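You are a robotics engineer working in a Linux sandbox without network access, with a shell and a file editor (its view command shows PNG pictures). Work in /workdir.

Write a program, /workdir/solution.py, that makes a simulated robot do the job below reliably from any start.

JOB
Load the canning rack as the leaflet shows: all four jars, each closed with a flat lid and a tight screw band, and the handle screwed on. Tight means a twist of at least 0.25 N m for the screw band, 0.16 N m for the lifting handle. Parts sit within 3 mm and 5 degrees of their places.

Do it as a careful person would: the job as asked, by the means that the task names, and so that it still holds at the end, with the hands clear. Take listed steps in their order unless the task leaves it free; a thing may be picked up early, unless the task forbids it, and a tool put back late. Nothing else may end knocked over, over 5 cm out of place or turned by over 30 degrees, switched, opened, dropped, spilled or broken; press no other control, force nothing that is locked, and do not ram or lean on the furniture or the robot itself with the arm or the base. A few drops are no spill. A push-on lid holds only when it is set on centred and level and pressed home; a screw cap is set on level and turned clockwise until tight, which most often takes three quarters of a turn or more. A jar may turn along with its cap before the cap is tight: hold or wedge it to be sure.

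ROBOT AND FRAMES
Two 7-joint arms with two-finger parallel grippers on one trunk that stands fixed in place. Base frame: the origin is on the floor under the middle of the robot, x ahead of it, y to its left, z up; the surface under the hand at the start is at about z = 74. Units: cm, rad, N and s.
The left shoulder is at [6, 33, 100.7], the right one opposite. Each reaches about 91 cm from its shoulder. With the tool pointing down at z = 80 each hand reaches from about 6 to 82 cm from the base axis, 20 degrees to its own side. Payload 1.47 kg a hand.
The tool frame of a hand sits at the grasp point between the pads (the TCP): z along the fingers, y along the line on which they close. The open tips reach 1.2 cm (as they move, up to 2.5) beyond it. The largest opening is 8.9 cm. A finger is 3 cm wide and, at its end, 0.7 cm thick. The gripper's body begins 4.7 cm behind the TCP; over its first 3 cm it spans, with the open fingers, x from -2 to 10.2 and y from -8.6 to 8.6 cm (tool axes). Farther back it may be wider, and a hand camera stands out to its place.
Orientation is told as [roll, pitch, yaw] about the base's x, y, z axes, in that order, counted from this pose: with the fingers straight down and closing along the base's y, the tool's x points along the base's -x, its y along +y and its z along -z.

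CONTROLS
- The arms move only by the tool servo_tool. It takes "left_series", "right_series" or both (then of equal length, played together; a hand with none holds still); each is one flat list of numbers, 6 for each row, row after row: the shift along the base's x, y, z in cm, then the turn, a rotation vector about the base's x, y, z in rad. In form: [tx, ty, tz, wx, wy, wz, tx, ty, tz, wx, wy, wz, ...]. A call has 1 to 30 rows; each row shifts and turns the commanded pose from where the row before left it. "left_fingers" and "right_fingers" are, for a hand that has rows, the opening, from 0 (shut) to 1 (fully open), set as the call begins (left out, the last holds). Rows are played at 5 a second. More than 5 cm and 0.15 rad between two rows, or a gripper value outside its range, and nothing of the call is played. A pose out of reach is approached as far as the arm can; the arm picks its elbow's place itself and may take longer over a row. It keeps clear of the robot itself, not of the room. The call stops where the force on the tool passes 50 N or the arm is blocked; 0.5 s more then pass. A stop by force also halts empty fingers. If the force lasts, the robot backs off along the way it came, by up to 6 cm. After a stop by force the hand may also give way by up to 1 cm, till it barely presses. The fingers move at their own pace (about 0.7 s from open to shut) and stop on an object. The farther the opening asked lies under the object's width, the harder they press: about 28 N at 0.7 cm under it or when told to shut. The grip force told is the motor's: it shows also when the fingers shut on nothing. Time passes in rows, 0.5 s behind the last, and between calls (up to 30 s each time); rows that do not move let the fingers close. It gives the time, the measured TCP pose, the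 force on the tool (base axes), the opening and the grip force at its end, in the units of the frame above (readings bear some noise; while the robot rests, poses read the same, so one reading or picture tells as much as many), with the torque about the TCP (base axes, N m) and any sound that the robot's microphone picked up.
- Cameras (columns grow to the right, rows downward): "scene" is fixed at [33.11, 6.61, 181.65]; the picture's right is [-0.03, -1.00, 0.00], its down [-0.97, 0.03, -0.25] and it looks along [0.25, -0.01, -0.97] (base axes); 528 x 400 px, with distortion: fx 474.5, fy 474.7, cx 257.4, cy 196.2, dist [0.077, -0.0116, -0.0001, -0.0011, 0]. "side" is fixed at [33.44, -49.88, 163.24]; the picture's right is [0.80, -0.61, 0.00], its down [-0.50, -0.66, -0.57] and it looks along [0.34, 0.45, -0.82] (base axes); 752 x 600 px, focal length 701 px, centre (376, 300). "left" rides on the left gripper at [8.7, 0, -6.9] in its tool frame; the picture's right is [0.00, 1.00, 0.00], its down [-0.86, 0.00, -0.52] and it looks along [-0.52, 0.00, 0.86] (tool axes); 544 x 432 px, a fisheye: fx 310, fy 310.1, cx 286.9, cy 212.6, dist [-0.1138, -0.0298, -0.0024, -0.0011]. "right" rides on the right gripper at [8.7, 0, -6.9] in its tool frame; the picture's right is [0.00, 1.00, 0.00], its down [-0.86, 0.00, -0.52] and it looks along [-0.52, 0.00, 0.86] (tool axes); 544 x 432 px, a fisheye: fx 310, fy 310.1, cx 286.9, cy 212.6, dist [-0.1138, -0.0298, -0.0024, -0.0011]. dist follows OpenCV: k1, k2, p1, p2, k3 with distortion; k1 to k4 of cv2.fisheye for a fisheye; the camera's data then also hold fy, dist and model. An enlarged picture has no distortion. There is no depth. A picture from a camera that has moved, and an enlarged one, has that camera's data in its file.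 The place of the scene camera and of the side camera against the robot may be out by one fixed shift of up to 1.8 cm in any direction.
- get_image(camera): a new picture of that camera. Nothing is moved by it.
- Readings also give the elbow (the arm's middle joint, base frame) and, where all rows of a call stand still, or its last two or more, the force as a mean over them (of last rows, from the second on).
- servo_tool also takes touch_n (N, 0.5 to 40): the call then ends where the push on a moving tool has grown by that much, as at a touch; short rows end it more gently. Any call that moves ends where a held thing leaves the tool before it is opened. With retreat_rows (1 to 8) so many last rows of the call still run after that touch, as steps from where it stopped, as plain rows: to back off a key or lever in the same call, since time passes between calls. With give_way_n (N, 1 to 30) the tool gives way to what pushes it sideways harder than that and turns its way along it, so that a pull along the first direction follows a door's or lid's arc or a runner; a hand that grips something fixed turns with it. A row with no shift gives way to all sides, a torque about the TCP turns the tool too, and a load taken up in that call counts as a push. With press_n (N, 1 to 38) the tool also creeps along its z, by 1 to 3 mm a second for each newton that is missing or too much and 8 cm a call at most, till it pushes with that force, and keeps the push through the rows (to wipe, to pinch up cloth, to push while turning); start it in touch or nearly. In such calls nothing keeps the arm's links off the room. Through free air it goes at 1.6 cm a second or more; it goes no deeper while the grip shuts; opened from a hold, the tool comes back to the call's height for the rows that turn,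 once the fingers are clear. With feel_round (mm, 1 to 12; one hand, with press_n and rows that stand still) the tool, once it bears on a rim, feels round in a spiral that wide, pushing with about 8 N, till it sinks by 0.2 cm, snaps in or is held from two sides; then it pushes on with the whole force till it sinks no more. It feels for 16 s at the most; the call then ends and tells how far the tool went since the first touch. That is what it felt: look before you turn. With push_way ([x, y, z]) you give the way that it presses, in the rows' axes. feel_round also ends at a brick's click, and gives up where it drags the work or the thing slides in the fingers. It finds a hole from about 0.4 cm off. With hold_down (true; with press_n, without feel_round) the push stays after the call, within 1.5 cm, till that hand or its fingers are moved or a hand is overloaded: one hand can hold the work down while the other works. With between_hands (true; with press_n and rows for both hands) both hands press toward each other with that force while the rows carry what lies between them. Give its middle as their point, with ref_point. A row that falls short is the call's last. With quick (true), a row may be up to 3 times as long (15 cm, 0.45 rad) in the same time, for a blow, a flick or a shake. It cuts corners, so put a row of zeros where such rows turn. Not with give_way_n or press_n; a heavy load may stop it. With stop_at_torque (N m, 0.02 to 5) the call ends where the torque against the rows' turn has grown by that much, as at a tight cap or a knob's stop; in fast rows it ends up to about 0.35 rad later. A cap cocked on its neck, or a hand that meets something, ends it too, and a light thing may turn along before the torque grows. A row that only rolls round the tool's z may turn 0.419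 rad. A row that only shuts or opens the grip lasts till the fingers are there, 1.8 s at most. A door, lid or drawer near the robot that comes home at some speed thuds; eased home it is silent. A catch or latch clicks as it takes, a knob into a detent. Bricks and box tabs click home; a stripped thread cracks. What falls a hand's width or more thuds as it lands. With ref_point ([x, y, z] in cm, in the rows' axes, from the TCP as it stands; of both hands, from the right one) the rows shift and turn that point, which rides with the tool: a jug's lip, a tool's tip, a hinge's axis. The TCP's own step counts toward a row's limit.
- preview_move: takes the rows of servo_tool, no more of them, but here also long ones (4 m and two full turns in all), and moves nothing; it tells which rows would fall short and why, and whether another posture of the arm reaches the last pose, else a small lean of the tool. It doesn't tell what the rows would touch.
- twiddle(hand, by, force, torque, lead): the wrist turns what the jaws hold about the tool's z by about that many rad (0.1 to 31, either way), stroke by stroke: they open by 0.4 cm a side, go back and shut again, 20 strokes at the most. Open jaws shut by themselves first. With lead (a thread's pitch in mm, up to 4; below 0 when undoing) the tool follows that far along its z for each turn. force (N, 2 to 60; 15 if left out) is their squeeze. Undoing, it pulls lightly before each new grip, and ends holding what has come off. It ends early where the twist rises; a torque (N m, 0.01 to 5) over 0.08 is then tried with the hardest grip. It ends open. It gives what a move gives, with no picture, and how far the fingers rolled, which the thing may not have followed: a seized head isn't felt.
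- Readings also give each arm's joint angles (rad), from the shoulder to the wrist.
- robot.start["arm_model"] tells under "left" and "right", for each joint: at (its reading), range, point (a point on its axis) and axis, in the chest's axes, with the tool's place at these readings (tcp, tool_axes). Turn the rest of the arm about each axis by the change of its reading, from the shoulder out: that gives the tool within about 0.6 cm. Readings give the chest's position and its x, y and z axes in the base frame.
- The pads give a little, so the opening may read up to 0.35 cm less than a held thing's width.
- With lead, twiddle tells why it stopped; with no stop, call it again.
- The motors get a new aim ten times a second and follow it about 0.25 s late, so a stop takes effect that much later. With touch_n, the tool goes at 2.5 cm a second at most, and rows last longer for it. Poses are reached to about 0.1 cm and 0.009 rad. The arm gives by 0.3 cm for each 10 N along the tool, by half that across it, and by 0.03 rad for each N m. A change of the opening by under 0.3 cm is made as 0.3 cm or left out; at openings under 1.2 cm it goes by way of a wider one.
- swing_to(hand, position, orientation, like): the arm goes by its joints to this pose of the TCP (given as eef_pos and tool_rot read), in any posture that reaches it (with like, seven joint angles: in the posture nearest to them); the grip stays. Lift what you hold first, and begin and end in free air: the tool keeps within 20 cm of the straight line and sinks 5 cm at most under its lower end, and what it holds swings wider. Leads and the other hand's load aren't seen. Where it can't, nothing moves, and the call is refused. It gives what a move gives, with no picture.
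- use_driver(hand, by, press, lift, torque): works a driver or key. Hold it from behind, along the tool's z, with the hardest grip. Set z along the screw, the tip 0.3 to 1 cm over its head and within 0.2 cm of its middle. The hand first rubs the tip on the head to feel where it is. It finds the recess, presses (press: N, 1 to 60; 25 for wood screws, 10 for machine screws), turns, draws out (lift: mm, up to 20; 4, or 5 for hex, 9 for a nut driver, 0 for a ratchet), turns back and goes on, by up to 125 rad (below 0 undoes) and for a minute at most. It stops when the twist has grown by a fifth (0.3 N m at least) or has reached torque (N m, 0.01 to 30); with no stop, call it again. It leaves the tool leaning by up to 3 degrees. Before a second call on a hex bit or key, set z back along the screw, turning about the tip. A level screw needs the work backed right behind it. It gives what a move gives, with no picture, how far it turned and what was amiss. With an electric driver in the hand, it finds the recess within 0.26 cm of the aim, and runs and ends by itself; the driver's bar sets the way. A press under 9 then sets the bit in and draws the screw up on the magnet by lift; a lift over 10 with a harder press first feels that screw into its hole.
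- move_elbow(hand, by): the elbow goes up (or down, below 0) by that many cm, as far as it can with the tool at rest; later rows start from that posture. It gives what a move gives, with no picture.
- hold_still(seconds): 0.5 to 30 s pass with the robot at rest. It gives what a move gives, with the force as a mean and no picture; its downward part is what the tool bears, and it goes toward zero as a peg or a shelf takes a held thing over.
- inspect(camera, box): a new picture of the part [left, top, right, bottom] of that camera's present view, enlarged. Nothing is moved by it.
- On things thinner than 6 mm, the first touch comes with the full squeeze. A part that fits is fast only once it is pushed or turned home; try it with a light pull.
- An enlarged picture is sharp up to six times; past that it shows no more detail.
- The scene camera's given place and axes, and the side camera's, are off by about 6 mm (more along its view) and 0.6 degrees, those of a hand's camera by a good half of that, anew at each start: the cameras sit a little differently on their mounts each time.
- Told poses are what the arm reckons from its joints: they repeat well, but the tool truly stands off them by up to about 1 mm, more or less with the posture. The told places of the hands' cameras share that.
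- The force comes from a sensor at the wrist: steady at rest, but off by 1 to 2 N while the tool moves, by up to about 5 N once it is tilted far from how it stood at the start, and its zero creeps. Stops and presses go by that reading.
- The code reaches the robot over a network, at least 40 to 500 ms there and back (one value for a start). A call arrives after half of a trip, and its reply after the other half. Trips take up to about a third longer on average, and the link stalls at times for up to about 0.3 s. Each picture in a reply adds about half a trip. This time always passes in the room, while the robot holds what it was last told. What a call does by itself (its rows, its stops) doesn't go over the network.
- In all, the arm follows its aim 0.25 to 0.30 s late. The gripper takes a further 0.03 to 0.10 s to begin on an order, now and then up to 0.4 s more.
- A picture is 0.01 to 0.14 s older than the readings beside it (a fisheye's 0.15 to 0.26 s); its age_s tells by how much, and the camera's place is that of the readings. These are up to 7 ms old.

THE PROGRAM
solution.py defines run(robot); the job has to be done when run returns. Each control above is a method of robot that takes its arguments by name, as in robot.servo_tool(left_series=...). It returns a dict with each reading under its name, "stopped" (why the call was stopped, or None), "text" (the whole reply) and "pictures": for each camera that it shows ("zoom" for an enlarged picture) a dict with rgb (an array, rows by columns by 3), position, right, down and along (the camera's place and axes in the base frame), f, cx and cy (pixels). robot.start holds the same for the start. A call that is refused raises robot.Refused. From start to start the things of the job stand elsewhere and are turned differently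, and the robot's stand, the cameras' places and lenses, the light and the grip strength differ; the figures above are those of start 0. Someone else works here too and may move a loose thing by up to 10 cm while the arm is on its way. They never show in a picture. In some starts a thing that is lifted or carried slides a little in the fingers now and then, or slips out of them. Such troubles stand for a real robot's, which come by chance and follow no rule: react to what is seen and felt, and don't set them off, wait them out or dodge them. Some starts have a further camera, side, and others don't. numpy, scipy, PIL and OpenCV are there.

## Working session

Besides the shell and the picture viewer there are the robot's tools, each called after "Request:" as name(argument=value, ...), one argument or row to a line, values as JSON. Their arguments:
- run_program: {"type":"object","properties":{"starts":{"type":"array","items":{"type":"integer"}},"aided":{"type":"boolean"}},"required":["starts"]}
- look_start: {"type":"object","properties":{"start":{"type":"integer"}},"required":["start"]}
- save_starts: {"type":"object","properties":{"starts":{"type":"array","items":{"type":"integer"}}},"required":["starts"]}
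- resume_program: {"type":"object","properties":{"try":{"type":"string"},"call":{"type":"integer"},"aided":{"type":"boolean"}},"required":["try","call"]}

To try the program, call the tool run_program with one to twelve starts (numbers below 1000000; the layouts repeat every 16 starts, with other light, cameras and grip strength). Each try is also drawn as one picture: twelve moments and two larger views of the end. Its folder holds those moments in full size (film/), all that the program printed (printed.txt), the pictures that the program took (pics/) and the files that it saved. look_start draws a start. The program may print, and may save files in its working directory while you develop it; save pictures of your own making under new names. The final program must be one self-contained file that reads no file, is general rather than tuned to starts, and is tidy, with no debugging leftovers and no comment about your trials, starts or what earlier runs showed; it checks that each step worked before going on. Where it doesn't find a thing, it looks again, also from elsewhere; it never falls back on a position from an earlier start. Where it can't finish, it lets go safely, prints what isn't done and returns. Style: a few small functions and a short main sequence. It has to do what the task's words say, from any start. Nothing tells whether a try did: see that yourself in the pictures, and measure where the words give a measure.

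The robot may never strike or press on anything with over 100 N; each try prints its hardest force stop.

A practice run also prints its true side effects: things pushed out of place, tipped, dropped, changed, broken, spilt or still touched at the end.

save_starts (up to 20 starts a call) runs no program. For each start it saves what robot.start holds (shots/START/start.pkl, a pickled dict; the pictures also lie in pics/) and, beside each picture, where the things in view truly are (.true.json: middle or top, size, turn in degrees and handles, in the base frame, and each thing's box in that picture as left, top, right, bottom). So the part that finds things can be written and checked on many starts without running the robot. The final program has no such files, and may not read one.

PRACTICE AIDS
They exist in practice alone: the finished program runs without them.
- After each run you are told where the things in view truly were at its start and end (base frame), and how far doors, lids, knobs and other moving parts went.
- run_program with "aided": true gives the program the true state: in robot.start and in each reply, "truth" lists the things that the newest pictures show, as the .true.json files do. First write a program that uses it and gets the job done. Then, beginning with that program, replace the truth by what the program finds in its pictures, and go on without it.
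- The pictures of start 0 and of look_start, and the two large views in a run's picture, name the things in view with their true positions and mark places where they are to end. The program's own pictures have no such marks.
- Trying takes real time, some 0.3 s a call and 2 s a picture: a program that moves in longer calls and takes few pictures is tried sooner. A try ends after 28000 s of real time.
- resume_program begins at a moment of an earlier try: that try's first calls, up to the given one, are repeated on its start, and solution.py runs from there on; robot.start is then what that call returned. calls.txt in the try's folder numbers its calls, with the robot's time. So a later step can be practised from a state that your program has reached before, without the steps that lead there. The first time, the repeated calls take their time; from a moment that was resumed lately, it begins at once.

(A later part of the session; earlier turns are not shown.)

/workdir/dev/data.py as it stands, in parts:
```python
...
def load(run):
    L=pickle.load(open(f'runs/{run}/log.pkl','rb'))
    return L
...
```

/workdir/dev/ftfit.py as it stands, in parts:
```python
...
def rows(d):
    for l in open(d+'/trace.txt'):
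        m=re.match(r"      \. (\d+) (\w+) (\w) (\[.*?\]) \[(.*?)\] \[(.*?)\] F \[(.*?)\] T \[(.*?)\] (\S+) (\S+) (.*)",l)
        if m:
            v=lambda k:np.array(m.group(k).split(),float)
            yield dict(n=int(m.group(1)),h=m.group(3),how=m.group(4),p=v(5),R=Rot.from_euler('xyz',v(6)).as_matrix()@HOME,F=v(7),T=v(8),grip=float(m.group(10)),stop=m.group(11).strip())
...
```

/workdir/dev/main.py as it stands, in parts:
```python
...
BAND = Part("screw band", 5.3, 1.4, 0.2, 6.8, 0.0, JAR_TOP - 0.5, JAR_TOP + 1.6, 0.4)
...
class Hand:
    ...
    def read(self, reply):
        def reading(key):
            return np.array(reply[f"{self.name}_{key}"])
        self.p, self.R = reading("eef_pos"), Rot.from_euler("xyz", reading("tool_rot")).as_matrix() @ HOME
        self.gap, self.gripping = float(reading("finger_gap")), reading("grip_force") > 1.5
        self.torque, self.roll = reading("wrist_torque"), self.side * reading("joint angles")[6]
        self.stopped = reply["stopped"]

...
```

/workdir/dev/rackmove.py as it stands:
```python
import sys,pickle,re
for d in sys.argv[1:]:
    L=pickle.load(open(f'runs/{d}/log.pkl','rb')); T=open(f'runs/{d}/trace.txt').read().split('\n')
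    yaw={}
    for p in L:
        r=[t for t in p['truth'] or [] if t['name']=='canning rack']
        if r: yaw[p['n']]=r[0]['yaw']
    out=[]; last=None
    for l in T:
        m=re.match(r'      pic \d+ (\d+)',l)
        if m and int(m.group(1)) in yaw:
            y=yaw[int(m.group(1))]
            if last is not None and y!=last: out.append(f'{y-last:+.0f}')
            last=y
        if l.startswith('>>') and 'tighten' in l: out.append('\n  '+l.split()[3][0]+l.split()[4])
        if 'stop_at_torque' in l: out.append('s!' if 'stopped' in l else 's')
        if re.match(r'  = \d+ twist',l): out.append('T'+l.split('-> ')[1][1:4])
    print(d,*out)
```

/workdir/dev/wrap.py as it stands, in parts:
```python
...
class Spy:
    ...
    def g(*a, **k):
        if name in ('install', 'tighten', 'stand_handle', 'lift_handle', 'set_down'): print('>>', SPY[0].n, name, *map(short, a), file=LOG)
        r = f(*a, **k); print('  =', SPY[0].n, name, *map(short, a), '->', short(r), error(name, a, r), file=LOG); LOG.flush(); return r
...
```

Request:
run_program(
  starts=[35,40,46,33,36,37,38,42,32,44,49,58],
  aided=true,
)

```text
start 35: the program ran to its end; ended at 953 s after 489 calls; force stops 0; side effects: none; picture: runs/030_start35/film.png
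truly, at the start (base frame, cm): canning rack middle [67.7, 5.4, 75.4], turned 4.0 degrees; canning jar middle [37.5, -6.3, 77.3], turned -167.0 degrees; flat lid middle [48.3, 12.1, 76.2], turned -90.0 degrees; canning jar middle [69.1, 23.8, 77.3], turned -21.0 degrees; flat lid middle [48.3, 4.1, 76.2], turned -90.0 degrees; canning jar middle [80.8, 27.8, 77.3], turned -42.0 degrees; flat lid middle [48.3, -3.9, 76.2], turned -90.0 degrees; canning jar middle [56.8, 21.3, 77.3], turned 169.0 degrees; flat lid middle [48.3, -11.9, 76.2], turned -90.0 degrees; screw band middle [90.3, -35.4, 74.7], turned 18.0 degrees; screw band middle [51.8, -21.3, 74.7], turned 97.0 degrees; screw band middle [71.9, -18.2, 74.7], turned 98.0 degrees; screw band middle [74.4, -26.7, 74.7], turned 70.0 degrees; lifting handle middle [59.4, -38.7, 75.7], turned 3.0 degrees; lid stand middle [48.3, 0.1, 75.0], turned -90.0 degrees
truly, at the end (base frame, cm): canning rack middle [68.2, 5.8, 75.4], turned -2.0 degrees; canning jar middle [63.6, 10.7, 78.2], turned 172.0 degrees; flat lid middle [73.1, 10.5, 81.5], turned -133.0 degrees; canning jar middle [72.8, 1.0, 78.2], turned -143.0 degrees; flat lid middle [72.8, 1.0, 81.5], turned 174.0 degrees; canning jar middle [73.1, 10.4, 78.2], turned -108.0 degrees; flat lid middle [63.5, 1.2, 81.5], turned -125.0 degrees; canning jar middle [63.4, 1.3, 78.2], turned 102.0 degrees; flat lid middle [63.7, 10.7, 81.5], turned -116.0 degrees; screw band middle [63.6, 10.7, 81.2], turned -93.0 degrees; screw band middle [63.4, 1.3, 81.2], turned -38.0 degrees; screw band middle [72.8, 1.0, 81.2], turned -61.0 degrees; screw band middle [73.1, 10.4, 81.2], turned -51.0 degrees; lifting handle middle [68.2, 5.8, 81.6], turned -130.0 degrees
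DONE 486

start 40: the program ran to its end; ended at 1161 s after 510 calls; force stops 0; side effects: none; picture: runs/030_start40/film.png
truly, at the start (base frame, cm): canning rack middle [69.6, -6.1, 75.4], turned -82.0 degrees; canning jar middle [65.8, 10.8, 77.3], turned 148.0 degrees; flat lid middle [52.5, -2.7, 76.2], turned -92.0 degrees; canning jar middle [56.1, 23.0, 77.3], turned -11.0 degrees; flat lid middle [52.2, -10.7, 76.2], turned -92.0 degrees; canning jar middle [86.2, 20.6, 77.3], turned -97.0 degrees; flat lid middle [51.9, -18.7, 76.2], turned -92.0 degrees; canning jar middle [76.0, 18.3, 77.3], turned -29.0 degrees; flat lid middle [51.6, -26.7, 76.2], turned -92.0 degrees; screw band middle [76.4, -23.5, 74.7], turned 144.0 degrees; screw band middle [87.1, -41.2, 74.7], turned 59.0 degrees; screw band middle [42.6, -8.0, 74.7], turned 75.0 degrees; screw band middle [59.0, -35.3, 74.7], turned 86.0 degrees; lifting handle middle [67.7, -27.8, 75.7], turned -104.0 degrees; lid stand middle [52.0, -14.7, 75.0], turned -92.0 degrees
truly, at the end (base frame, cm): canning rack middle [69.8, -6.4, 75.4], turned -85.0 degrees; canning jar middle [65.6, -11.4, 78.2], turned 89.0 degrees; flat lid middle [75.0, -10.6, 81.5], turned 145.0 degrees; canning jar middle [64.8, -2.1, 78.2], turned -69.0 degrees; flat lid middle [65.6, -11.3, 81.5], turned -155.0 degrees; canning jar middle [74.1, -1.1, 78.2], turned 94.0 degrees; flat lid middle [64.8, -2.0, 81.5], turned -133.0 degrees; canning jar middle [74.9, -10.6, 78.2], turned -159.0 degrees; flat lid middle [74.2, -1.2, 81.5], turned 132.0 degrees; screw band middle [65.6, -11.4, 81.2], turned 16.0 degrees; screw band middle [74.1, -1.1, 81.2], turned -160.0 degrees; screw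 band middle [64.8, -2.1, 81.2], turned -66.0 degrees; screw band middle [74.9, -10.6, 81.2], turned -101.0 degrees; lifting handle middle [69.8, -6.4, 81.6], turned -159.0 degrees
DONE 507

start 46: the program ran to its end; ended at 2095 s after 861 calls; force stops 0; side effects: none; picture: runs/030_start46/film.png
truly, at the start (base frame, cm): canning rack middle [67.3, 3.4, 75.4], turned -88.0 degrees; canning jar middle [80.1, 25.0, 77.3], turned -8.0 degrees; flat lid middle [43.9, 20.4, 76.2], turned -73.0 degrees; canning jar middle [61.6, 20.5, 77.3], turned -173.0 degrees; flat lid middle [46.2, 12.8, 76.2], turned -73.0 degrees; canning jar middle [71.4, 23.5, 77.3], turned 103.0 degrees; flat lid middle [48.5, 5.1, 76.2], turned -73.0 degrees; canning jar middle [68.8, 36.1, 77.3], turned 70.0 degrees; flat lid middle [50.8, -2.6, 76.2], turned -73.0 degrees; screw band middle [49.3, -29.1, 74.7], turned 52.0 degrees; screw band middle [77.6, -12.3, 74.7], turned 68.0 degrees; screw band middle [84.2, -23.2, 74.7], turned 118.0 degrees; screw band middle [61.7, -27.6, 74.7], turned 160.0 degrees; lifting handle middle [64.8, -17.8, 75.7], turned -170.0 degrees; lid stand middle [47.4, 8.9, 75.0], turned -73.0 degrees
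truly, at the end (base frame, cm): canning rack middle [68.5, 3.7, 75.4], turned -109.0 degrees; canning jar middle [65.5, 9.8, 78.2], turned -45.0 degrees; flat lid middle [74.4, 6.7, 81.5], turned 163.0 degrees; canning jar middle [62.6, 0.7, 78.2], turned -27.0 degrees; flat lid middle [65.5, 9.7, 81.5], turned -92.0 degrees; canning jar middle [71.5, -2.3, 78.2], turned 62.0 degrees; flat lid middle [71.5, -2.2, 81.5], turned -113.0 degrees; canning jar middle [74.4, 6.8, 78.2], turned -74.0 degrees; flat lid middle [62.6, 0.6, 81.5], turned 71.0 degrees; screw band middle [74.4, 6.8, 81.2], turned -118.0 degrees; screw band middle [62.6, 0.7, 81.2], turned 151.0 degrees; screw band middle [71.5, -2.3, 81.2], turned 18.0 degrees; screw band middle [65.5, 9.8, 81.2], turned 78.0 degrees; lifting handle middle [68.5, 3.7, 81.6], turned -136.0 degrees
DONE 858

start 33: the program ran to its end; ended at 1201 s after 580 calls; force stops 0; side effects: none; picture: runs/030_start33/film.png
truly, at the start (base frame, cm): canning rack middle [71.7, -4.6, 75.4], turned 100.0 degrees; canning jar middle [60.3, 12.9, 77.3], turned -52.0 degrees; flat lid middle [51.5, 3.6, 76.2], turned -95.0 degrees; canning jar middle [72.8, 34.1, 77.3], turned -32.0 degrees; flat lid middle [50.8, -4.4, 76.2], turned -95.0 degrees; canning jar middle [60.9, 25.0, 77.3], turned 80.0 degrees; flat lid middle [50.0, -12.3, 76.2], turned -95.0 degrees; canning jar middle [81.0, 12.5, 77.3], turned 159.0 degrees; flat lid middle [49.3, -20.3, 76.2], turned -95.0 degrees; screw band middle [61.6, -25.6, 74.7], turned 8.0 degrees; screw band middle [60.9, -36.5, 74.7], turned -91.0 degrees; screw band middle [76.2, -25.4, 74.7], turned 98.0 degrees; screw band middle [78.9, -38.1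, 74.7], turned -98.0 degrees; lifting handle middle [63.9, -41.7, 75.7], turned 55.0 degrees; lid stand middle [50.4, -8.4, 75.0], turned -95.0 degrees
truly, at the end (base frame, cm): canning rack middle [72.6, -4.5, 75.4], turned 91.0 degrees; canning jar middle [67.9, -9.3, 78.2], turned -119.0 degrees; flat lid middle [67.9, 0.1, 81.5], turned -145.0 degrees; canning jar middle [67.8, 0.1, 78.2], turned -99.0 degrees; flat lid middle [68.0, -9.2, 81.5], turned -150.0 degrees; canning jar middle [77.2, 0.3, 78.2], turned 39.0 degrees; flat lid middle [77.3, -8.9, 81.5], turned 19.0 degrees; canning jar middle [77.3, -9.0, 78.2], turned -94.0 degrees; flat lid middle [77.1, 0.4, 81.5], turned -94.0 degrees; screw band middle [67.9, -9.3, 81.2], turned -123.0 degrees; screw band middle [67.8, 0.1, 81.2], turned 167.0 degrees; screw band middle [77.3, -9.0, 81.2], turned 133.0 degrees; screw band middle [77.2, 0.3, 81.2], turned 176.0 degrees; lifting handle middle [72.6, -4.5, 81.6], turned -139.0 degrees
DONE 577

start 36: the program ran to its end; ended at 1076 s after 537 calls; force stops 0; side effects: none; picture: runs/030_start36/film.png
truly, at the start (base frame, cm): canning rack middle [73.3, -14.2, 75.4], turned -92.0 degrees; canning jar middle [73.2, 2.3, 77.3], turned 119.0 degrees; flat lid middle [51.7, 5.3, 76.2], turned -108.0 degrees; canning jar middle [61.5, 30.6, 77.3], turned 140.0 degrees; flat lid middle [49.2, -2.3, 76.2], turned -108.0 degrees; canning jar middle [63.5, 11.5, 77.3], turned 137.0 degrees; flat lid middle [46.7, -9.9, 76.2], turned -108.0 degrees; canning jar middle [46.0, 15.9, 77.3], turned 52.0 degrees; flat lid middle [44.2, -17.5, 76.2], turned -108.0 degrees; screw band middle [58.4, -46.5, 74.7], turned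 15.0 degrees; screw band middle [64.1, -31.8, 74.7], turned -16.0 degrees; screw band middle [74.0, -29.9, 74.7], turned -85.0 degrees; screw band middle [89.7, -40.0, 74.7], turned 28.0 degrees; lifting handle middle [46.7, -35.9, 75.7], turned -46.0 degrees; lid stand middle [48.0, -6.1, 75.0], turned -108.0 degrees
truly, at the end (base frame, cm): canning rack middle [73.4, -13.8, 75.4], turned -97.0 degrees; canning jar middle [77.5, -19.0, 78.2], turned -14.0 degrees; flat lid middle [69.4, -8.7, 81.5], turned 63.0 degrees; canning jar middle [69.3, -8.6, 78.2], turned -60.0 degrees; flat lid middle [78.7, -9.7, 81.5], turned 107.0 degrees; canning jar middle [68.2, -17.9, 78.2], turned 73.0 degrees; flat lid middle [77.6, -19.0, 81.5], turned 114.0 degrees; canning jar middle [78.6, -9.7, 78.2], turned -106.0 degrees; flat lid middle [68.3, -17.8, 81.5], turned -155.0 degrees; screw band middle [69.3, -8.6, 81.2], turned 145.0 degrees; screw band middle [68.2, -17.9, 81.2], turned -138.0 degrees; screw band middle [77.5, -19.0, 81.2], turned 68.0 degrees; screw band middle [78.6, -9.7, 81.2], turned -172.0 degrees; lifting handle middle [73.4, -13.8, 81.6], turned -159.0 degrees
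DONE 534

start 37: the program ran to its end; ended at 1233 s after 649 calls; force stops 0; side effects: none; picture: runs/030_start37/film.png
truly, at the start (base frame, cm): canning rack middle [70.4, -6.7, 75.4], turned -2.0 degrees; canning jar middle [60.3, 16.3, 77.3], turned 67.0 degrees; flat lid middle [49.9, 6.7, 76.2], turned -90.0 degrees; canning jar middle [65.0, 29.3, 77.3], turned 100.0 degrees; flat lid middle [50.0, -1.3, 76.2], turned -90.0 degrees; canning jar middle [39.3, -5.8, 77.3], turned 139.0 degrees; flat lid middle [50.0, -9.3, 76.2], turned -90.0 degrees; canning jar middle [75.1, 17.2, 77.3], turned -9.0 degrees; flat lid middle [50.0, -17.3, 76.2], turned -90.0 degrees; screw band middle [55.8, -36.1, 74.7], turned 65.0 degrees; screw band middle [66.3, -31.4, 74.7], turned -62.0 degrees; screw band middle [79.4, -28.9, 74.7], turned 76.0 degrees; screw band middle [55.2, -27.1, 74.7], turned 150.0 degrees; lifting handle middle [80.4, -44.7, 75.7], turned 102.0 degrees; lid stand middle [50.0, -5.3, 75.0], turned -90.0 degrees
truly, at the end (base frame, cm): canning rack middle [69.2, -6.4, 75.4], turned -11.0 degrees; canning jar middle [74.6, -2.7, 78.2], turned -91.0 degrees; flat lid middle [74.7, -2.8, 81.5], turned 108.0 degrees; canning jar middle [65.5, -0.9, 78.2], turned 118.0 degrees; flat lid middle [65.4, -0.9, 81.5], turned -50.0 degrees; canning jar middle [63.7, -10.1, 78.2], turned -66.0 degrees; flat lid middle [72.9, -11.8, 81.5], turned 78.0 degrees; canning jar middle [72.9, -11.8, 78.2], turned 159.0 degrees; flat lid middle [63.6, -10.1, 81.5], turned 88.0 degrees; screw band middle [65.5, -0.9, 81.2], turned 48.0 degrees; screw band middle [74.6, -2.7, 81.2], turned 85.0 degrees; screw band middle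 [72.9, -11.8, 81.2], turned -178.0 degrees; screw band middle [63.7, -10.1, 81.2], turned -87.0 degrees; lifting handle middle [69.2, -6.4, 81.6], turned -167.0 degrees
DONE 646

start 38: the program ran to its end; ended at 948 s after 480 calls; force stops 0; side effects: none; picture: runs/030_start38/film.png
truly, at the start (base frame, cm): canning rack middle [68.7, 4.6, 75.4], turned 12.0 degrees; canning jar middle [44.0, 3.6, 77.3], turned 152.0 degrees; flat lid middle [52.0, 12.0, 76.2], turned -90.0 degrees; canning jar middle [69.6, 28.2, 77.3], turned -75.0 degrees; flat lid middle [52.0, 4.0, 76.2], turned -90.0 degrees; canning jar middle [84.3, 28.5, 77.3], turned 62.0 degrees; flat lid middle [52.0, -4.0, 76.2], turned -90.0 degrees; canning jar middle [59.9, 25.2, 77.3], turned -123.0 degrees; flat lid middle [52.0, -12.0, 76.2], turned -90.0 degrees; screw band middle [69.9, -23.5, 74.7], turned 162.0 degrees; screw band middle [61.6, -39.6, 74.7], turned -120.0 degrees; screw band middle [68.8, -12.1, 74.7], turned -89.0 degrees; screw band middle [85.4, -34.2, 74.7], turned 178.0 degrees; lifting handle middle [79.8, -41.6, 75.7], turned -9.0 degrees; lid stand middle [52.0, 0.0, 75.0], turned -90.0 degrees
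truly, at the end (base frame, cm): canning rack middle [69.1, 4.8, 75.4], turned 8.0 degrees; canning jar middle [65.1, -0.5, 78.2], turned 111.0 degrees; flat lid middle [73.1, 10.2, 81.5], turned -136.0 degrees; canning jar middle [74.4, 0.9, 78.2], turned -112.0 degrees; flat lid middle [65.1, -0.4, 81.5], turned -122.0 degrees; canning jar middle [63.8, 8.9, 78.2], turned 3.0 degrees; flat lid middle [74.4, 0.9, 81.5], turned -96.0 degrees; canning jar middle [73.0, 10.2, 78.2], turned 176.0 degrees; flat lid middle [63.9, 8.8, 81.5], turned -109.0 degrees; screw band middle [65.1, -0.5, 81.2], turned 58.0 degrees; screw band middle [63.8, 8.9, 81.2], turned 145.0 degrees; screw band middle [74.4, 0.9, 81.2], turned 166.0 degrees; screw band middle [73.0, 10.2, 81.2], turned 63.0 degrees; lifting handle middle [69.1, 4.8, 81.6], turned -121.0 degrees
DONE 477

start 42: the program ran to its end; ended at 1406 s after 624 calls; force stops 0; side effects: none; picture: runs/030_start42/film.png
truly, at the start (base frame, cm): canning rack middle [69.5, 13.6, 75.4], turned 157.0 degrees; canning jar middle [42.9, 20.3, 77.3], turned 97.0 degrees; flat lid middle [51.6, 21.7, 76.2], turned -91.0 degrees; canning jar middle [74.3, 32.1, 77.3], turned 110.0 degrees; flat lid middle [51.4, 13.7, 76.2], turned -91.0 degrees; canning jar middle [60.4, 32.0, 77.3], turned 83.0 degrees; flat lid middle [51.3, 5.7, 76.2], turned -91.0 degrees; canning jar middle [82.9, 37.9, 77.3], turned 20.0 degrees; flat lid middle [51.1, -2.2, 76.2], turned -91.0 degrees; screw band middle [81.8, -32.5, 74.7], turned 28.0 degrees; screw band middle [52.9, -13.1, 74.7], turned -4.0 degrees; screw band middle [68.9, -37.2, 74.7], turned 100.0 degrees; screw band middle [56.8, -33.8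, 74.7], turned -83.0 degrees; lifting handle middle [67.8, -17.9, 75.7], turned 59.0 degrees; lid stand middle [51.4, 9.7, 75.0], turned -91.0 degrees
truly, at the end (base frame, cm): canning rack middle [68.4, 15.1, 75.4], turned 136.0 degrees; canning jar middle [68.4, 21.7, 78.2], turned 62.0 degrees; flat lid middle [75.0, 15.2, 81.5], turned 99.0 degrees; canning jar middle [68.6, 8.4, 78.2], turned 41.0 degrees; flat lid middle [61.9, 14.8, 81.5], turned -131.0 degrees; canning jar middle [61.9, 14.9, 78.2], turned 21.0 degrees; flat lid middle [68.7, 8.3, 81.5], turned -115.0 degrees; canning jar middle [75.0, 15.2, 78.2], turned -167.0 degrees; flat lid middle [68.4, 21.7, 81.5], turned -110.0 degrees; screw band middle [75.0, 15.2, 81.2], turned 160.0 degrees; screw band middle [68.6, 8.4, 81.2], turned -124.0 degrees; screw band middle [68.4, 21.7, 81.2], turned 5.0 degrees; screw band middle [61.9, 14.9, 81.2], turned 178.0 degrees; lifting handle middle [68.4, 15.1, 81.6], turned -114.0 degrees
DONE 621

start 32: the program ran to its end; ended at 1076 s after 547 calls; force stops 0; side effects: none; picture: runs/030_start32/film.png
truly, at the start (base frame, cm): canning rack middle [69.5, 8.1, 75.4], turned 105.0 degrees; canning jar middle [70.3, 33.3, 77.3], turned -16.0 degrees; flat lid middle [52.0, 17.0, 76.2], turned -90.0 degrees; canning jar middle [66.4, 25.3, 77.3], turned -177.0 degrees; flat lid middle [52.0, 9.0, 76.2], turned -90.0 degrees; canning jar middle [79.8, 46.5, 77.3], turned 151.0 degrees; flat lid middle [52.0, 1.0, 76.2], turned -90.0 degrees; canning jar middle [86.8, 34.0, 77.3], turned 166.0 degrees; flat lid middle [52.0, -7.0, 76.2], turned -90.0 degrees; screw band middle [61.1, -14.5, 74.7], turned -176.0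 degrees; screw band middle [80.7, -21.1, 74.7], turned -177.0 degrees; screw band middle [42.1, -3.6, 74.7], turned 98.0 degrees; screw band middle [51.7, -17.6, 74.7], turned 9.0 degrees; lifting handle middle [63.0, -36.6, 75.7], turned 157.0 degrees; lid stand middle [52.0, 5.0, 75.0], turned -90.0 degrees
truly, at the end (base frame, cm): canning rack middle [68.9, 8.2, 75.4], turned 94.0 degrees; canning jar middle [73.9, 3.8, 78.2], turned -124.0 degrees; flat lid middle [63.8, 12.4, 81.5], turned -44.0 degrees; canning jar middle [64.5, 3.1, 78.2], turned 109.0 degrees; flat lid middle [74.0, 3.7, 81.5], turned -167.0 degrees; canning jar middle [73.2, 13.1, 78.2], turned 62.0 degrees; flat lid middle [64.6, 3.1, 81.5], turned -122.0 degrees; canning jar middle [63.8, 12.4, 78.2], turned -165.0 degrees; flat lid middle [73.3, 13.1, 81.5], turned -127.0 degrees; screw band middle [64.5, 3.1, 81.2], turned 60.0 degrees; screw band middle [73.9, 3.8, 81.2], turned 10.0 degrees; screw band middle [63.8, 12.4, 81.2], turned 75.0 degrees; screw band middle [73.2, 13.1, 81.2], turned -111.0 degrees; lifting handle middle [68.9, 8.2, 81.6], turned -142.0 degrees
DONE 544

start 44: the program ran to its end; ended at 1018 s after 464 calls; force stops 0; side effects: none; picture: runs/030_start44/film.png
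truly, at the start (base frame, cm): canning rack middle [70.5, -3.9, 75.4], turned -66.0 degrees; canning jar middle [46.6, 21.2, 77.3], turned 105.0 degrees; flat lid middle [52.0, 12.0, 76.2], turned -90.0 degrees; canning jar middle [61.0, 38.2, 77.3], turned -53.0 degrees; flat lid middle [52.0, 4.0, 76.2], turned -90.0 degrees; canning jar middle [74.1, 41.6, 77.3], turned 11.0 degrees; flat lid middle [52.0, -4.0, 76.2], turned -90.0 degrees; canning jar middle [59.6, 17.4, 77.3], turned -103.0 degrees; flat lid middle [52.0, -12.0, 76.2], turned -90.0 degrees; screw band middle [43.8, -1.4, 74.7], turned -79.0 degrees; screw band middle [81.5, -28.9, 74.7], turned -8.0 degrees; screw band middle [81.3, -38.7, 74.7], turned 54.0 degrees; screw band middle [56.4, -44.3, 74.7], turned 167.0 degrees; lifting handle middle [63.4, -30.3, 75.7], turned -116.0 degrees; lid stand middle [52.0, 0.0, 75.0], turned -90.0 degrees
truly, at the end (base frame, cm): canning rack middle [70.5, -3.5, 75.4], turned -77.0 degrees; canning jar middle [76.2, -7.0, 78.2], turned 50.0 degrees; flat lid middle [74.0, 2.1, 81.5], turned 158.0 degrees; canning jar middle [64.9, 0.0, 78.2], turned -143.0 degrees; flat lid middle [65.0, 0.0, 81.5], turned -152.0 degrees; canning jar middle [74.0, 2.1, 78.2], turned -134.0 degrees; flat lid middle [76.1, -6.9, 81.5], turned -128.0 degrees; canning jar middle [67.0, -9.1, 78.2], turned -174.0 degrees; flat lid middle [67.1, -9.0, 81.5], turned -155.0 degrees; screw band middle [64.9, 0.0, 81.2], turned 116.0 degrees; screw band middle [67.0, -9.1, 81.2], turned -137.0 degrees; screw band middle [76.2, -7.0, 81.2], turned -45.0 degrees; screw band middle [74.0, 2.1, 81.2], turned 2.0 degrees; lifting handle middle [70.5, -3.5, 81.6], turned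 -161.0 degrees
DONE 461

start 49: the program ran to its end; ended at 1547 s after 785 calls; force stops 0; side effects: none; picture: runs/030_start49/film.png
truly, at the start (base frame, cm): canning rack middle [71.7, -4.6, 75.4], turned 100.0 degrees; canning jar middle [60.3, 12.9, 77.3], turned -52.0 degrees; flat lid middle [51.5, 3.6, 76.2], turned -95.0 degrees; canning jar middle [72.8, 34.1, 77.3], turned -32.0 degrees; flat lid middle [50.8, -4.4, 76.2], turned -95.0 degrees; canning jar middle [60.9, 25.0, 77.3], turned 80.0 degrees; flat lid middle [50.0, -12.3, 76.2], turned -95.0 degrees; canning jar middle [81.0, 12.5, 77.3], turned 159.0 degrees; flat lid middle [49.3, -20.3, 76.2], turned -95.0 degrees; screw band middle [61.6, -25.6, 74.7], turned 8.0 degrees; screw band middle [60.9, -36.5, 74.7], turned -91.0 degrees; screw band middle [76.2, -25.4, 74.7], turned 98.0 degrees; screw band middle [78.9, -38.1, 74.7], turned -98.0 degrees; lifting handle middle [63.9, -41.7, 75.7], turned 55.0 degrees; lid stand middle [50.4, -8.4, 75.0], turned -95.0 degrees
truly, at the end (base frame, cm): canning rack middle [71.0, -4.0, 75.4], turned 82.0 degrees; canning jar middle [65.7, -8.1, 78.2], turned 118.0 degrees; flat lid middle [66.9, 1.3, 81.5], turned -155.0 degrees; canning jar middle [76.2, 0.0, 78.2], turned 155.0 degrees; flat lid middle [65.6, -8.1, 81.5], turned 86.0 degrees; canning jar middle [66.9, 1.3, 78.2], turned 9.0 degrees; flat lid middle [75.1, -9.2, 81.5], turned 5.0 degrees; canning jar middle [75.0, -9.3, 78.2], turned -104.0 degrees; flat lid middle [76.3, -0.1, 81.5], turned 143.0 degrees; screw band middle [65.7, -8.1, 81.2], turned 114.0 degrees; screw band middle [66.9, 1.3, 81.2], turned 154.0 degrees; screw band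 middle [75.0, -9.3, 81.2], turned 124.0 degrees; screw band middle [76.2, 0.0, 81.2], turned 59.0 degrees; lifting handle middle [71.0, -4.0, 81.6], turned -141.0 degrees
DONE 782

start 58: the program ran to its end; ended at 951 s after 458 calls; force stops 0; side effects: none; picture: runs/030_start58/film.png
truly, at the start (base frame, cm): canning rack middle [69.5, 13.6, 75.4], turned 157.0 degrees; canning jar middle [42.9, 20.3, 77.3], turned 97.0 degrees; flat lid middle [51.6, 21.7, 76.2], turned -91.0 degrees; canning jar middle [74.3, 32.1, 77.3], turned 110.0 degrees; flat lid middle [51.4, 13.7, 76.2], turned -91.0 degrees; canning jar middle [60.4, 32.0, 77.3], turned 83.0 degrees; flat lid middle [51.3, 5.7, 76.2], turned -91.0 degrees; canning jar middle [82.9, 37.9, 77.3], turned 20.0 degrees; flat lid middle [51.1, -2.2, 76.2], turned -91.0 degrees; screw band middle [81.8, -32.5, 74.7], turned 28.0 degrees; screw band middle [52.9, -13.1, 74.7], turned -4.0 degrees; screw band middle [68.9, -37.2, 74.7], turned 100.0 degrees; screw band middle [56.8, -33.8, 74.7], turned -83.0 degrees; lifting handle middle [67.8, -17.9, 75.7], turned 59.0 degrees; lid stand middle [51.4, 9.7, 75.0], turned -91.0 degrees
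truly, at the end (base frame, cm): canning rack middle [69.5, 13.6, 75.4], turned 151.0 degrees; canning jar middle [67.7, 20.0, 78.2], turned 78.0 degrees; flat lid middle [76.0, 15.5, 81.5], turned -127.0 degrees; canning jar middle [71.4, 7.2, 78.2], turned 52.0 degrees; flat lid middle [63.3, 11.7, 81.5], turned -109.0 degrees; canning jar middle [63.2, 11.8, 78.2], turned 30.0 degrees; flat lid middle [71.5, 7.2, 81.5], turned -113.0 degrees; canning jar middle [76.0, 15.5, 78.2], turned -34.0 degrees; flat lid middle [67.8, 20.0, 81.5], turned -93.0 degrees; screw band middle [76.0, 15.5, 81.2], turned -64.0 degrees; screw band middle [71.4, 7.2, 81.2], turned -113.0 degrees; screw band middle [67.7, 20.0, 81.2], turned 21.0 degrees; screw band middle [63.2, 11.8, 81.2], turned -173.0 degrees; lifting handle middle [69.5, 13.6, 81.6], turned -113.0 degrees
DONE 455
```

```bash
cd /workdir; python3 dev/summ.py 030 | cut -c1-420; python3 dev/rackmove.py 030_start46 030_start49 030_start42 030_start37
```

```text
030_start32 DONE  4:0.19 4:0.26 4:0.19 1:0.00 | .39 .34 .28 .30 .42 .36 .31 | feel:J1 nogrip@181:B3 nofind@436:H0 lift:H0
030_start33 DONE  4:0.17 4:0.19 4:0.17 1:0.00 | .37 .16 .30 .36 .45 .41 .27 | feel:J2 nogrip@55:J1 nofind@57:J1 nofind@461:H0 lift:H0
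030_start35 DONE  4:0.17 4:0.26 4:0.17 1:0.00 | .34 .37 .33 .34 .31 | feel:J2 feel:J1 nogrip@306:B1 set_:B1 nofind@376:H0 lift:H0
030_start36 DONE  4:0.08 4:0.17 4:0.08 1:0.00 | .44 .41 .30 .39 .30 .39 .27 | feel:J2 feel:J1 nofind@427:H0 lift:H0
030_start37 DONE  4:0.08 4:0.17 4:0.08 1:0.00 | .37 .29 .38 .00 .39 .14 .30 .34 .32 | nogrip@41:J2 feel:J2 feel:J1 nofind@123:L1 nofind@525:H0 lift:H0 LEFT@531:H0 nofind@537:H0 lift:H0
030_start38 DONE  4:0.17 4:0.18 4:0.17 1:0.00 | .37 .37 .34 .35 .29 | feel:J2 feel:J1 nofind@357:H0 lift:H0 nofind@369:H0 lift:H0
030_start40 DONE  4:0.30 4:0.26 4:0.30 1:0.00 | .38 .33 .36 .20 .33 .28 | feel:J2 feel:J1 nofind@400:H0 lift:H0
030_start42 DONE  4:0.17 4:0.31 4:0.17 1:0.00 | .32 .35 .29 .42 .07 .29 .19 .30 .31 | feel:J2 nofind@500:H0 lift:H0 nofind@512:H0 lift:H0
030_start44 DONE  4:0.15 4:0.09 4:0.15 1:0.00 | .37 .40 .34 .41 .33 | feel:J2 feel:J1 nofind@353:H0 lift:H0
030_start46 DONE  4:0.25 4:0.23 4:0.25 1:0.00 | .29 .32 .16 .30 .17 .29 .24 .29 .28 .26 .30 .34 .36 .28 | feel:J1 nofind@744:H0 lift:H0
030_start49 DONE  4:0.17 4:0.23 4:0.17 1:0.00 | .09 .33 .06 .30 .34 .29 .28 .25 .31 .21 .34 .31 | feel:J3 feel:J1 nofind@671:H0 lift:H0
030_start58 DONE  4:0.22 4:0.22 4:0.22 1:0.00 | .33 .38 .39 .37 .30 | feel:J2 nofind@335:H0 lift:H0 nofind@347:H0 lift:H0
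030_start46 -2 
  B2 s s s T.29 s s s T.32 
  B3 s s s s T.16 s s s s T.30 s s s s T.17 -3 s s s s +1 T.29 -7 s s s s T.24 s s s s T.29 
  B1 s s s T.28 -3 s s s T.26 -3 s s s T.30 -2 s s s T.34 -1 
  B0 s s s s T.36 
  H0 s s s s s s -1 s s s s! T.28
030_start49 -1 
  B2 s s s T.09 s s s -1 T.33 +1 
  B3 s s s s T.06 s s s s T.30 s s s s T.34 -2 
  B1 s s s T.29 -1 s s s T.28 -3 s s s T.25 -5 s s s T.31 -3 
  B0 s s s s s T.21 s s -1 s s s T.34 -1 
  H0 s s s s -1 s s! s s! s! s! T.31
030_start42 -3 
  B3 s s s T.32 -1 
  B2 s s s T.35 
  B0 s s s T.29 s s s T.42 
  B1 s s s T.07 -5 s s s T.29 -2 s s s T.19 -5 s s -1 s T.30 -4 
  H0 s s s s s s s s s s! T.31
030_start37 +1 +2 
  B3 s s s s T.37 -2 
  B2 s s s T.29 -1 s s s T.38 
  B0 s s s s T.00 +1 s s s s T.39 
  B1 s s s T.14 s s s T.30 -6 s s s T.34 -5 
  H0 s s s s s s s s s! +1 s! T.32
```

```bash
cd /workdir && cat > dev/twists.py <<'E'
import sys,pickle,re,glob; sys.path.insert(0,'dev')
from ftfit import *
W=lambda a:(a+180)%360-180
for d in sorted(sum([glob.glob(f'runs/{a}') for a in sys.argv[1:]],[])):
    L=[p for p in pickle.load(open(f'{d}/log.pkl','rb')) if p['truth']]; T=open(f'{d}/trace.txt').read().split('\n')
    X={r['n']:r for r in rows(d)}
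    for l in T:
        m=re.match(r'  = (\d+) twist  (\w+) BAND (\d) .*-> (\S+)',l)
        if not m: continue
        n=int(m.group(1)); a=[p for p in L if p['n']<n][-1]; b=[p for p in L if p['n']>n]
        if not b: continue
        b=b[0]; k=a['n']+3; pos=X[k]['p']
        def near(p,name):
            c=[t for t in p['truth'] if t['name']==name]
            return min(c,key=lambda t:np.hypot(t['centre'][0]-pos[0],t['centre'][1]-pos[1])) if c else dict(yaw=np.nan)
        ch=[W(near(b,x)['yaw']-near(a,x)['yaw']) for x in('screw band','canning jar','canning rack')]
        z=X[a['n']-2]['T']; tw=[]
        for i in range(k+1,n-1):
            R=X[i]['R']; ax=R@[np.sin(.45),0,-np.cos(.45)]
            tw.append((X[i]['T']-z)@ax)
        rk=near(a,'canning rack')['centre']; u=pos[:2]-rk[:2]; sh=np.array([6,33 if m.group(2)=='left' else -33]); o=pos[:2]-sh
        rel=W(np.degrees(np.arctan2(u[1],u[0])-np.arctan2(o[1],o[0])))
        print(d[9:],m.group(2)[0],m.group(3),f'rel{rel:5.0f} g{X[k]["grip"]:.0f} hand{-4*(len(tw)-1):4d} band{ch[0]:4.0f} jar{ch[1]:4.0f} rack{ch[2]:3.0f} dz{X[n-1]["p"][2]-pos[2]:5.2f}',m.group(4),' '.join(f'{100*t:.0f}' for t in tw))
E
python3 dev/twists.py '030_*'
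```

```text
start32 l 2 rel  -95 g28 hand -20 band -11 jar  -5 rack  0 dz-0.19 0.399 4 11 14 16 30 40
start32 l 3 rel   -9 g28 hand -32 band -35 jar -27 rack -1 dz-0.28 0.347 7 12 9 2 5 27 35 31 10
start32 l 1 rel  169 g28 hand -32 band -28 jar -22 rack -1 dz-0.30 0.289 -7 9 22 29 23 3 2 9 28
start32 l 1 rel  167 g27 hand -32 band -25 jar -25 rack -3 dz-0.37 0.309 1 9 21 30 31 28 10 3 8
start32 l 1 rel  164 g28 hand -24 band -16 jar -15 rack -4 dz-0.35 0.426 -5 4 19 29 32 31 42
start32 l 0 rel   66 g28 hand -32 band -31 jar -24 rack  0 dz-0.36 0.365 -6 13 23 20 8 3 8 30 36
start33 r 2 rel -144 g26 hand -24 band -19 jar -14 rack  0 dz-0.12 0.371 -1 4 1 5 12 23 37
start33 r 3 rel  -54 g26 hand -32 band -28 jar -11 rack  0 dz-0.21 0.166 -4 2 4 4 3 6 4 9 16
start33 r 3 rel  -53 g26 hand -32 band -27 jar -23 rack -2 dz-0.11 0.308 -1 -0 7 17 31 29 19 18 3
start33 r 3 rel  -55 g26 hand -20 band -13 jar -13 rack -2 dz-0.07 0.363 -13 12 1 2 13 36
start33 r 1 rel  113 g26 hand -24 band -16 jar  -9 rack -4 dz-0.32 0.450 2 12 18 29 35 32 45
start33 r 0 rel   21 g26 hand -32 band -16 jar  -3 rack  0 dz-0.42 0.417 -0 5 18 33 29 25 21 16 42
start35 l 3 rel  -15 g28 hand -32 band -17 jar -11 rack  0 dz-0.33 0.346 -2 3 10 22 35 31 28 17 18
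start35 l 2 rel -102 g28 hand -32 band -26 jar -16 rack -1 dz-0.28 0.372 -1 8 9 0 0 16 28 35 37
start35 l 0 rel   66 g28 hand -32 band -27 jar -19 rack -1 dz-0.18 0.339 -2 3 9 5 22 34 30 20 10
start35 l 1 rel  156 g28 hand -32 band -26 jar -18 rack -4 dz-0.22 0.348 -2 8 10 5 8 10 28 30 35
start36 r 3 rel  -58 g24 hand -32 band -20 jar -15 rack -2 dz-0.26 0.449 -6 7 -1 6 13 16 16 29 45
start36 r 2 rel -151 g25 hand -16 band -11 jar  -4 rack  0 dz-0.24 0.417 -1 11 23 34 42
start36 r 0 rel   24 g25 hand -32 band -32 jar -16 rack  0 dz 0.02 0.301 -7 1 7 5 5 17 30 28 29
start36 r 0 rel   24 g24 hand -12 band  -4 jar  -3 rack  0 dz-0.35 0.399 -0 24 31 40
start36 r 1 rel  112 g25 hand -32 band -28 jar -22 rack -3 dz-0.34 0.300 0 14 27 30 29 18 4 7 19
start36 r 1 rel  110 g25 hand -16 band  -8 jar  -8 rack -1 dz-0.27 0.395 3 4 19 30 40
start37 r 3 rel  -60 g28 hand -32 band -30 jar -24 rack -2 dz-0.28 0.374 4 14 20 9 1 1 25 28 37
start37 r 2 rel -157 g28 hand -32 band -33 jar  -7 rack -1 dz-0.14 0.290 1 1 -2 -4 -0 0 12 29 18
start37 r 2 rel -157 g28 hand -12 band  -7 jar  -7 rack  0 dz-0.09 0.382 2 16 28 38
start37 r 0 rel   20 g27 hand -32 band -26 jar   1 rack  1 dz-0.46 0.005 -2 -0 -2 -1 0 -2 -5 -1 -1
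start37 r 0 rel   20 g28 hand -24 band -11 jar  -4 rack  0 dz-0.42 0.399 3 21 5 12 15 33 40
start37 r 1 rel  105 g28 hand -32 band -26 jar   0 rack  0 dz-0.15 0.149 4 6 3 2 -0 1 4 4 15
start37 r 1 rel  106 g28 hand -32 band -17 jar -14 rack -6 dz-0.48 0.303 12 27 26 21 11 18 25 30 16
start37 r 1 rel   98 g28 hand -32 band -23 jar -22 rack -5 dz-0.36 0.345 -3 21 18 20 16 1 2 35 29
start38 l 3 rel   -7 g27 hand -12 band  -8 jar   0 rack  0 dz-0.14 0.376 3 9 21 38
start38 r 2 rel -151 g28 hand -16 band  -9 jar  -3 rack  0 dz-0.32 0.378 3 11 22 30 38
start38 l 0 rel   74 g28 hand -32 band -26 jar -18 rack -2 dz-0.28 0.342 -4 2 7 10 22 32 34 31 31
start38 l 1 rel  169 g27 hand -32 band -16 jar  -8 rack -2 dz-0.54 0.357 2 4 18 32 36 35 31 20 11
start40 r 2 rel -150 g28 hand -28 band -21 jar -14 rack  0 dz-0.20 0.380 6 6 9 4 1 5 25 38
start40 r 3 rel  -56 g27 hand -32 band -17 jar -11 rack  0 dz-0.29 0.332 -0 4 10 23 33 29 28 15 27
start40 r 1 rel  112 g28 hand -16 band -15 jar  -3 rack -1 dz-0.07 0.361 3 9 22 31 36
start40 r 0 rel   25 g28 hand -32 band -28 jar   0 rack  1 dz-0.38 0.201 -4 2 -1 1 -3 1 6 20 16
start40 r 0 rel   26 g28 hand -32 band -28 jar -26 rack  0 dz-0.10 0.334 -7 4 29 33 27 26 5 1 8
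start42 l 3 rel  -49 g23 hand -32 band -18 jar -11 rack -1 dz-0.68 0.328 -2 1 3 10 17 29 29 33 18
start42 l 2 rel -142 g23 hand -32 band -10 jar   2 rack  0 dz-0.82 0.351 -1 4 9 23 35 35 26 20 19
start42 l 0 rel   33 g23 hand -32 band  -7 jar   0 rack  0 dz-0.62 0.294 4 11 24 29 25 21 7 10 27
start42 l 0 rel   33 g22 hand -16 band  -9 jar  -9 rack  0 dz-0.97 0.429 0 7 30 29 43
start42 l 1 rel  119 g23 hand -32 band -27 jar -14 rack -5 dz-0.65 0.078 -2 2 4 2 3 4 8 4 -4
start42 l 1 rel  115 g23 hand -32 band -18 jar -16 rack -2 dz-0.89 0.292 -11 10 2 8 25 27 29 25 12
start42 l 1 rel  113 g23 hand -32 band  -6 jar  -6 rack -5 dz-0.87 0.192 0 18 19 18 15 8 11 6 14
start42 l 1 rel  106 g23 hand -32 band  -5 jar  -6 rack -4 dz-0.90 0.306 2 26 31 29 23 19 12 11 26
start44 r 2 rel -131 g27 hand -16 band -15 jar  -8 rack  0 dz 0.05 0.371 -4 8 18 29 37Traceback (most recent call last):
  File "/workdir/dev/twists.py", line 17, in <module>
    z=X[a['n']-2]['T']; tw=[]
      ~^^^^^^^^^^
KeyError: 221
```

```bash
cd /workdir && cat > dev/offs2.py <<'E'
import sys,glob,pickle,numpy as np,cv2
np.set_printoptions(precision=2,suppress=True,linewidth=200)
J=[];Ld=[]
for d in sorted(glob.glob('runs/028_*')+glob.glob('runs/030_*')):
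    seen=set()
    for p in pickle.load(open(d+'/log.pkl','rb')):
        T=p['truth'] or []; g=lambda n:[t for t in T if t['name']==n]
        if not g('canning rack'): continue
        rk=g('canning rack')[0]; c=np.array(rk['centre'][:2]); y=np.radians(rk['yaw'])
        for k in range(4):
            u=np.array([np.cos(y+np.pi/4+k*np.pi/2),np.sin(y+np.pi/4+k*np.pi/2)]); q=c+6.55*u; v=np.array([-u[1],u[0]])
            for j in g('canning jar'):
                e=np.array(j['centre'][:2])-q; key=(tuple(j['centre']),tuple(c),rk['yaw'])
                if np.linalg.norm(e)<1 and j['centre'][2]==78.2 and key not in seen:
                    seen.add(key); J.append([e@u,e@v])
                    for l in g('flat lid'):
                        f=np.subtract(l['centre'],j['centre'])
                        if np.hypot(*f[:2])<1 and l['centre'][2]==81.5: Ld.append(f[:2])
J=np.array(J);Ld=np.array(Ld); print(len(J),J.mean(0),J.std(0)); print(np.percentile(J,[.5,2,10,50,90,98,99.5],axis=0).T); print(np.percentile(np.linalg.norm(Ld,axis=1),[50,90,99,100]),Ld.std(0))
im=np.full((600,600,3),255,np.uint8)
for r in (.1,.2,.3): cv2.circle(im,(300,300),int(r*800),(200,200,200))
for e in J: cv2.circle(im,(int(300+800*e[0]),int(300-800*e[1])),2,(0,0,200),-1)
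cv2.imwrite('v/a.png',im)
E
python3 dev/offs2.py
```

```text
1644 [0.07 0.03] [0.08 0.08]
[[-0.11 -0.07 -0.03  0.07  0.17  0.24  0.27]
 [-0.2  -0.14 -0.08  0.04  0.14  0.18  0.21]]
[0.1  0.14 0.14 0.2 ] [0.07 0.07]
```

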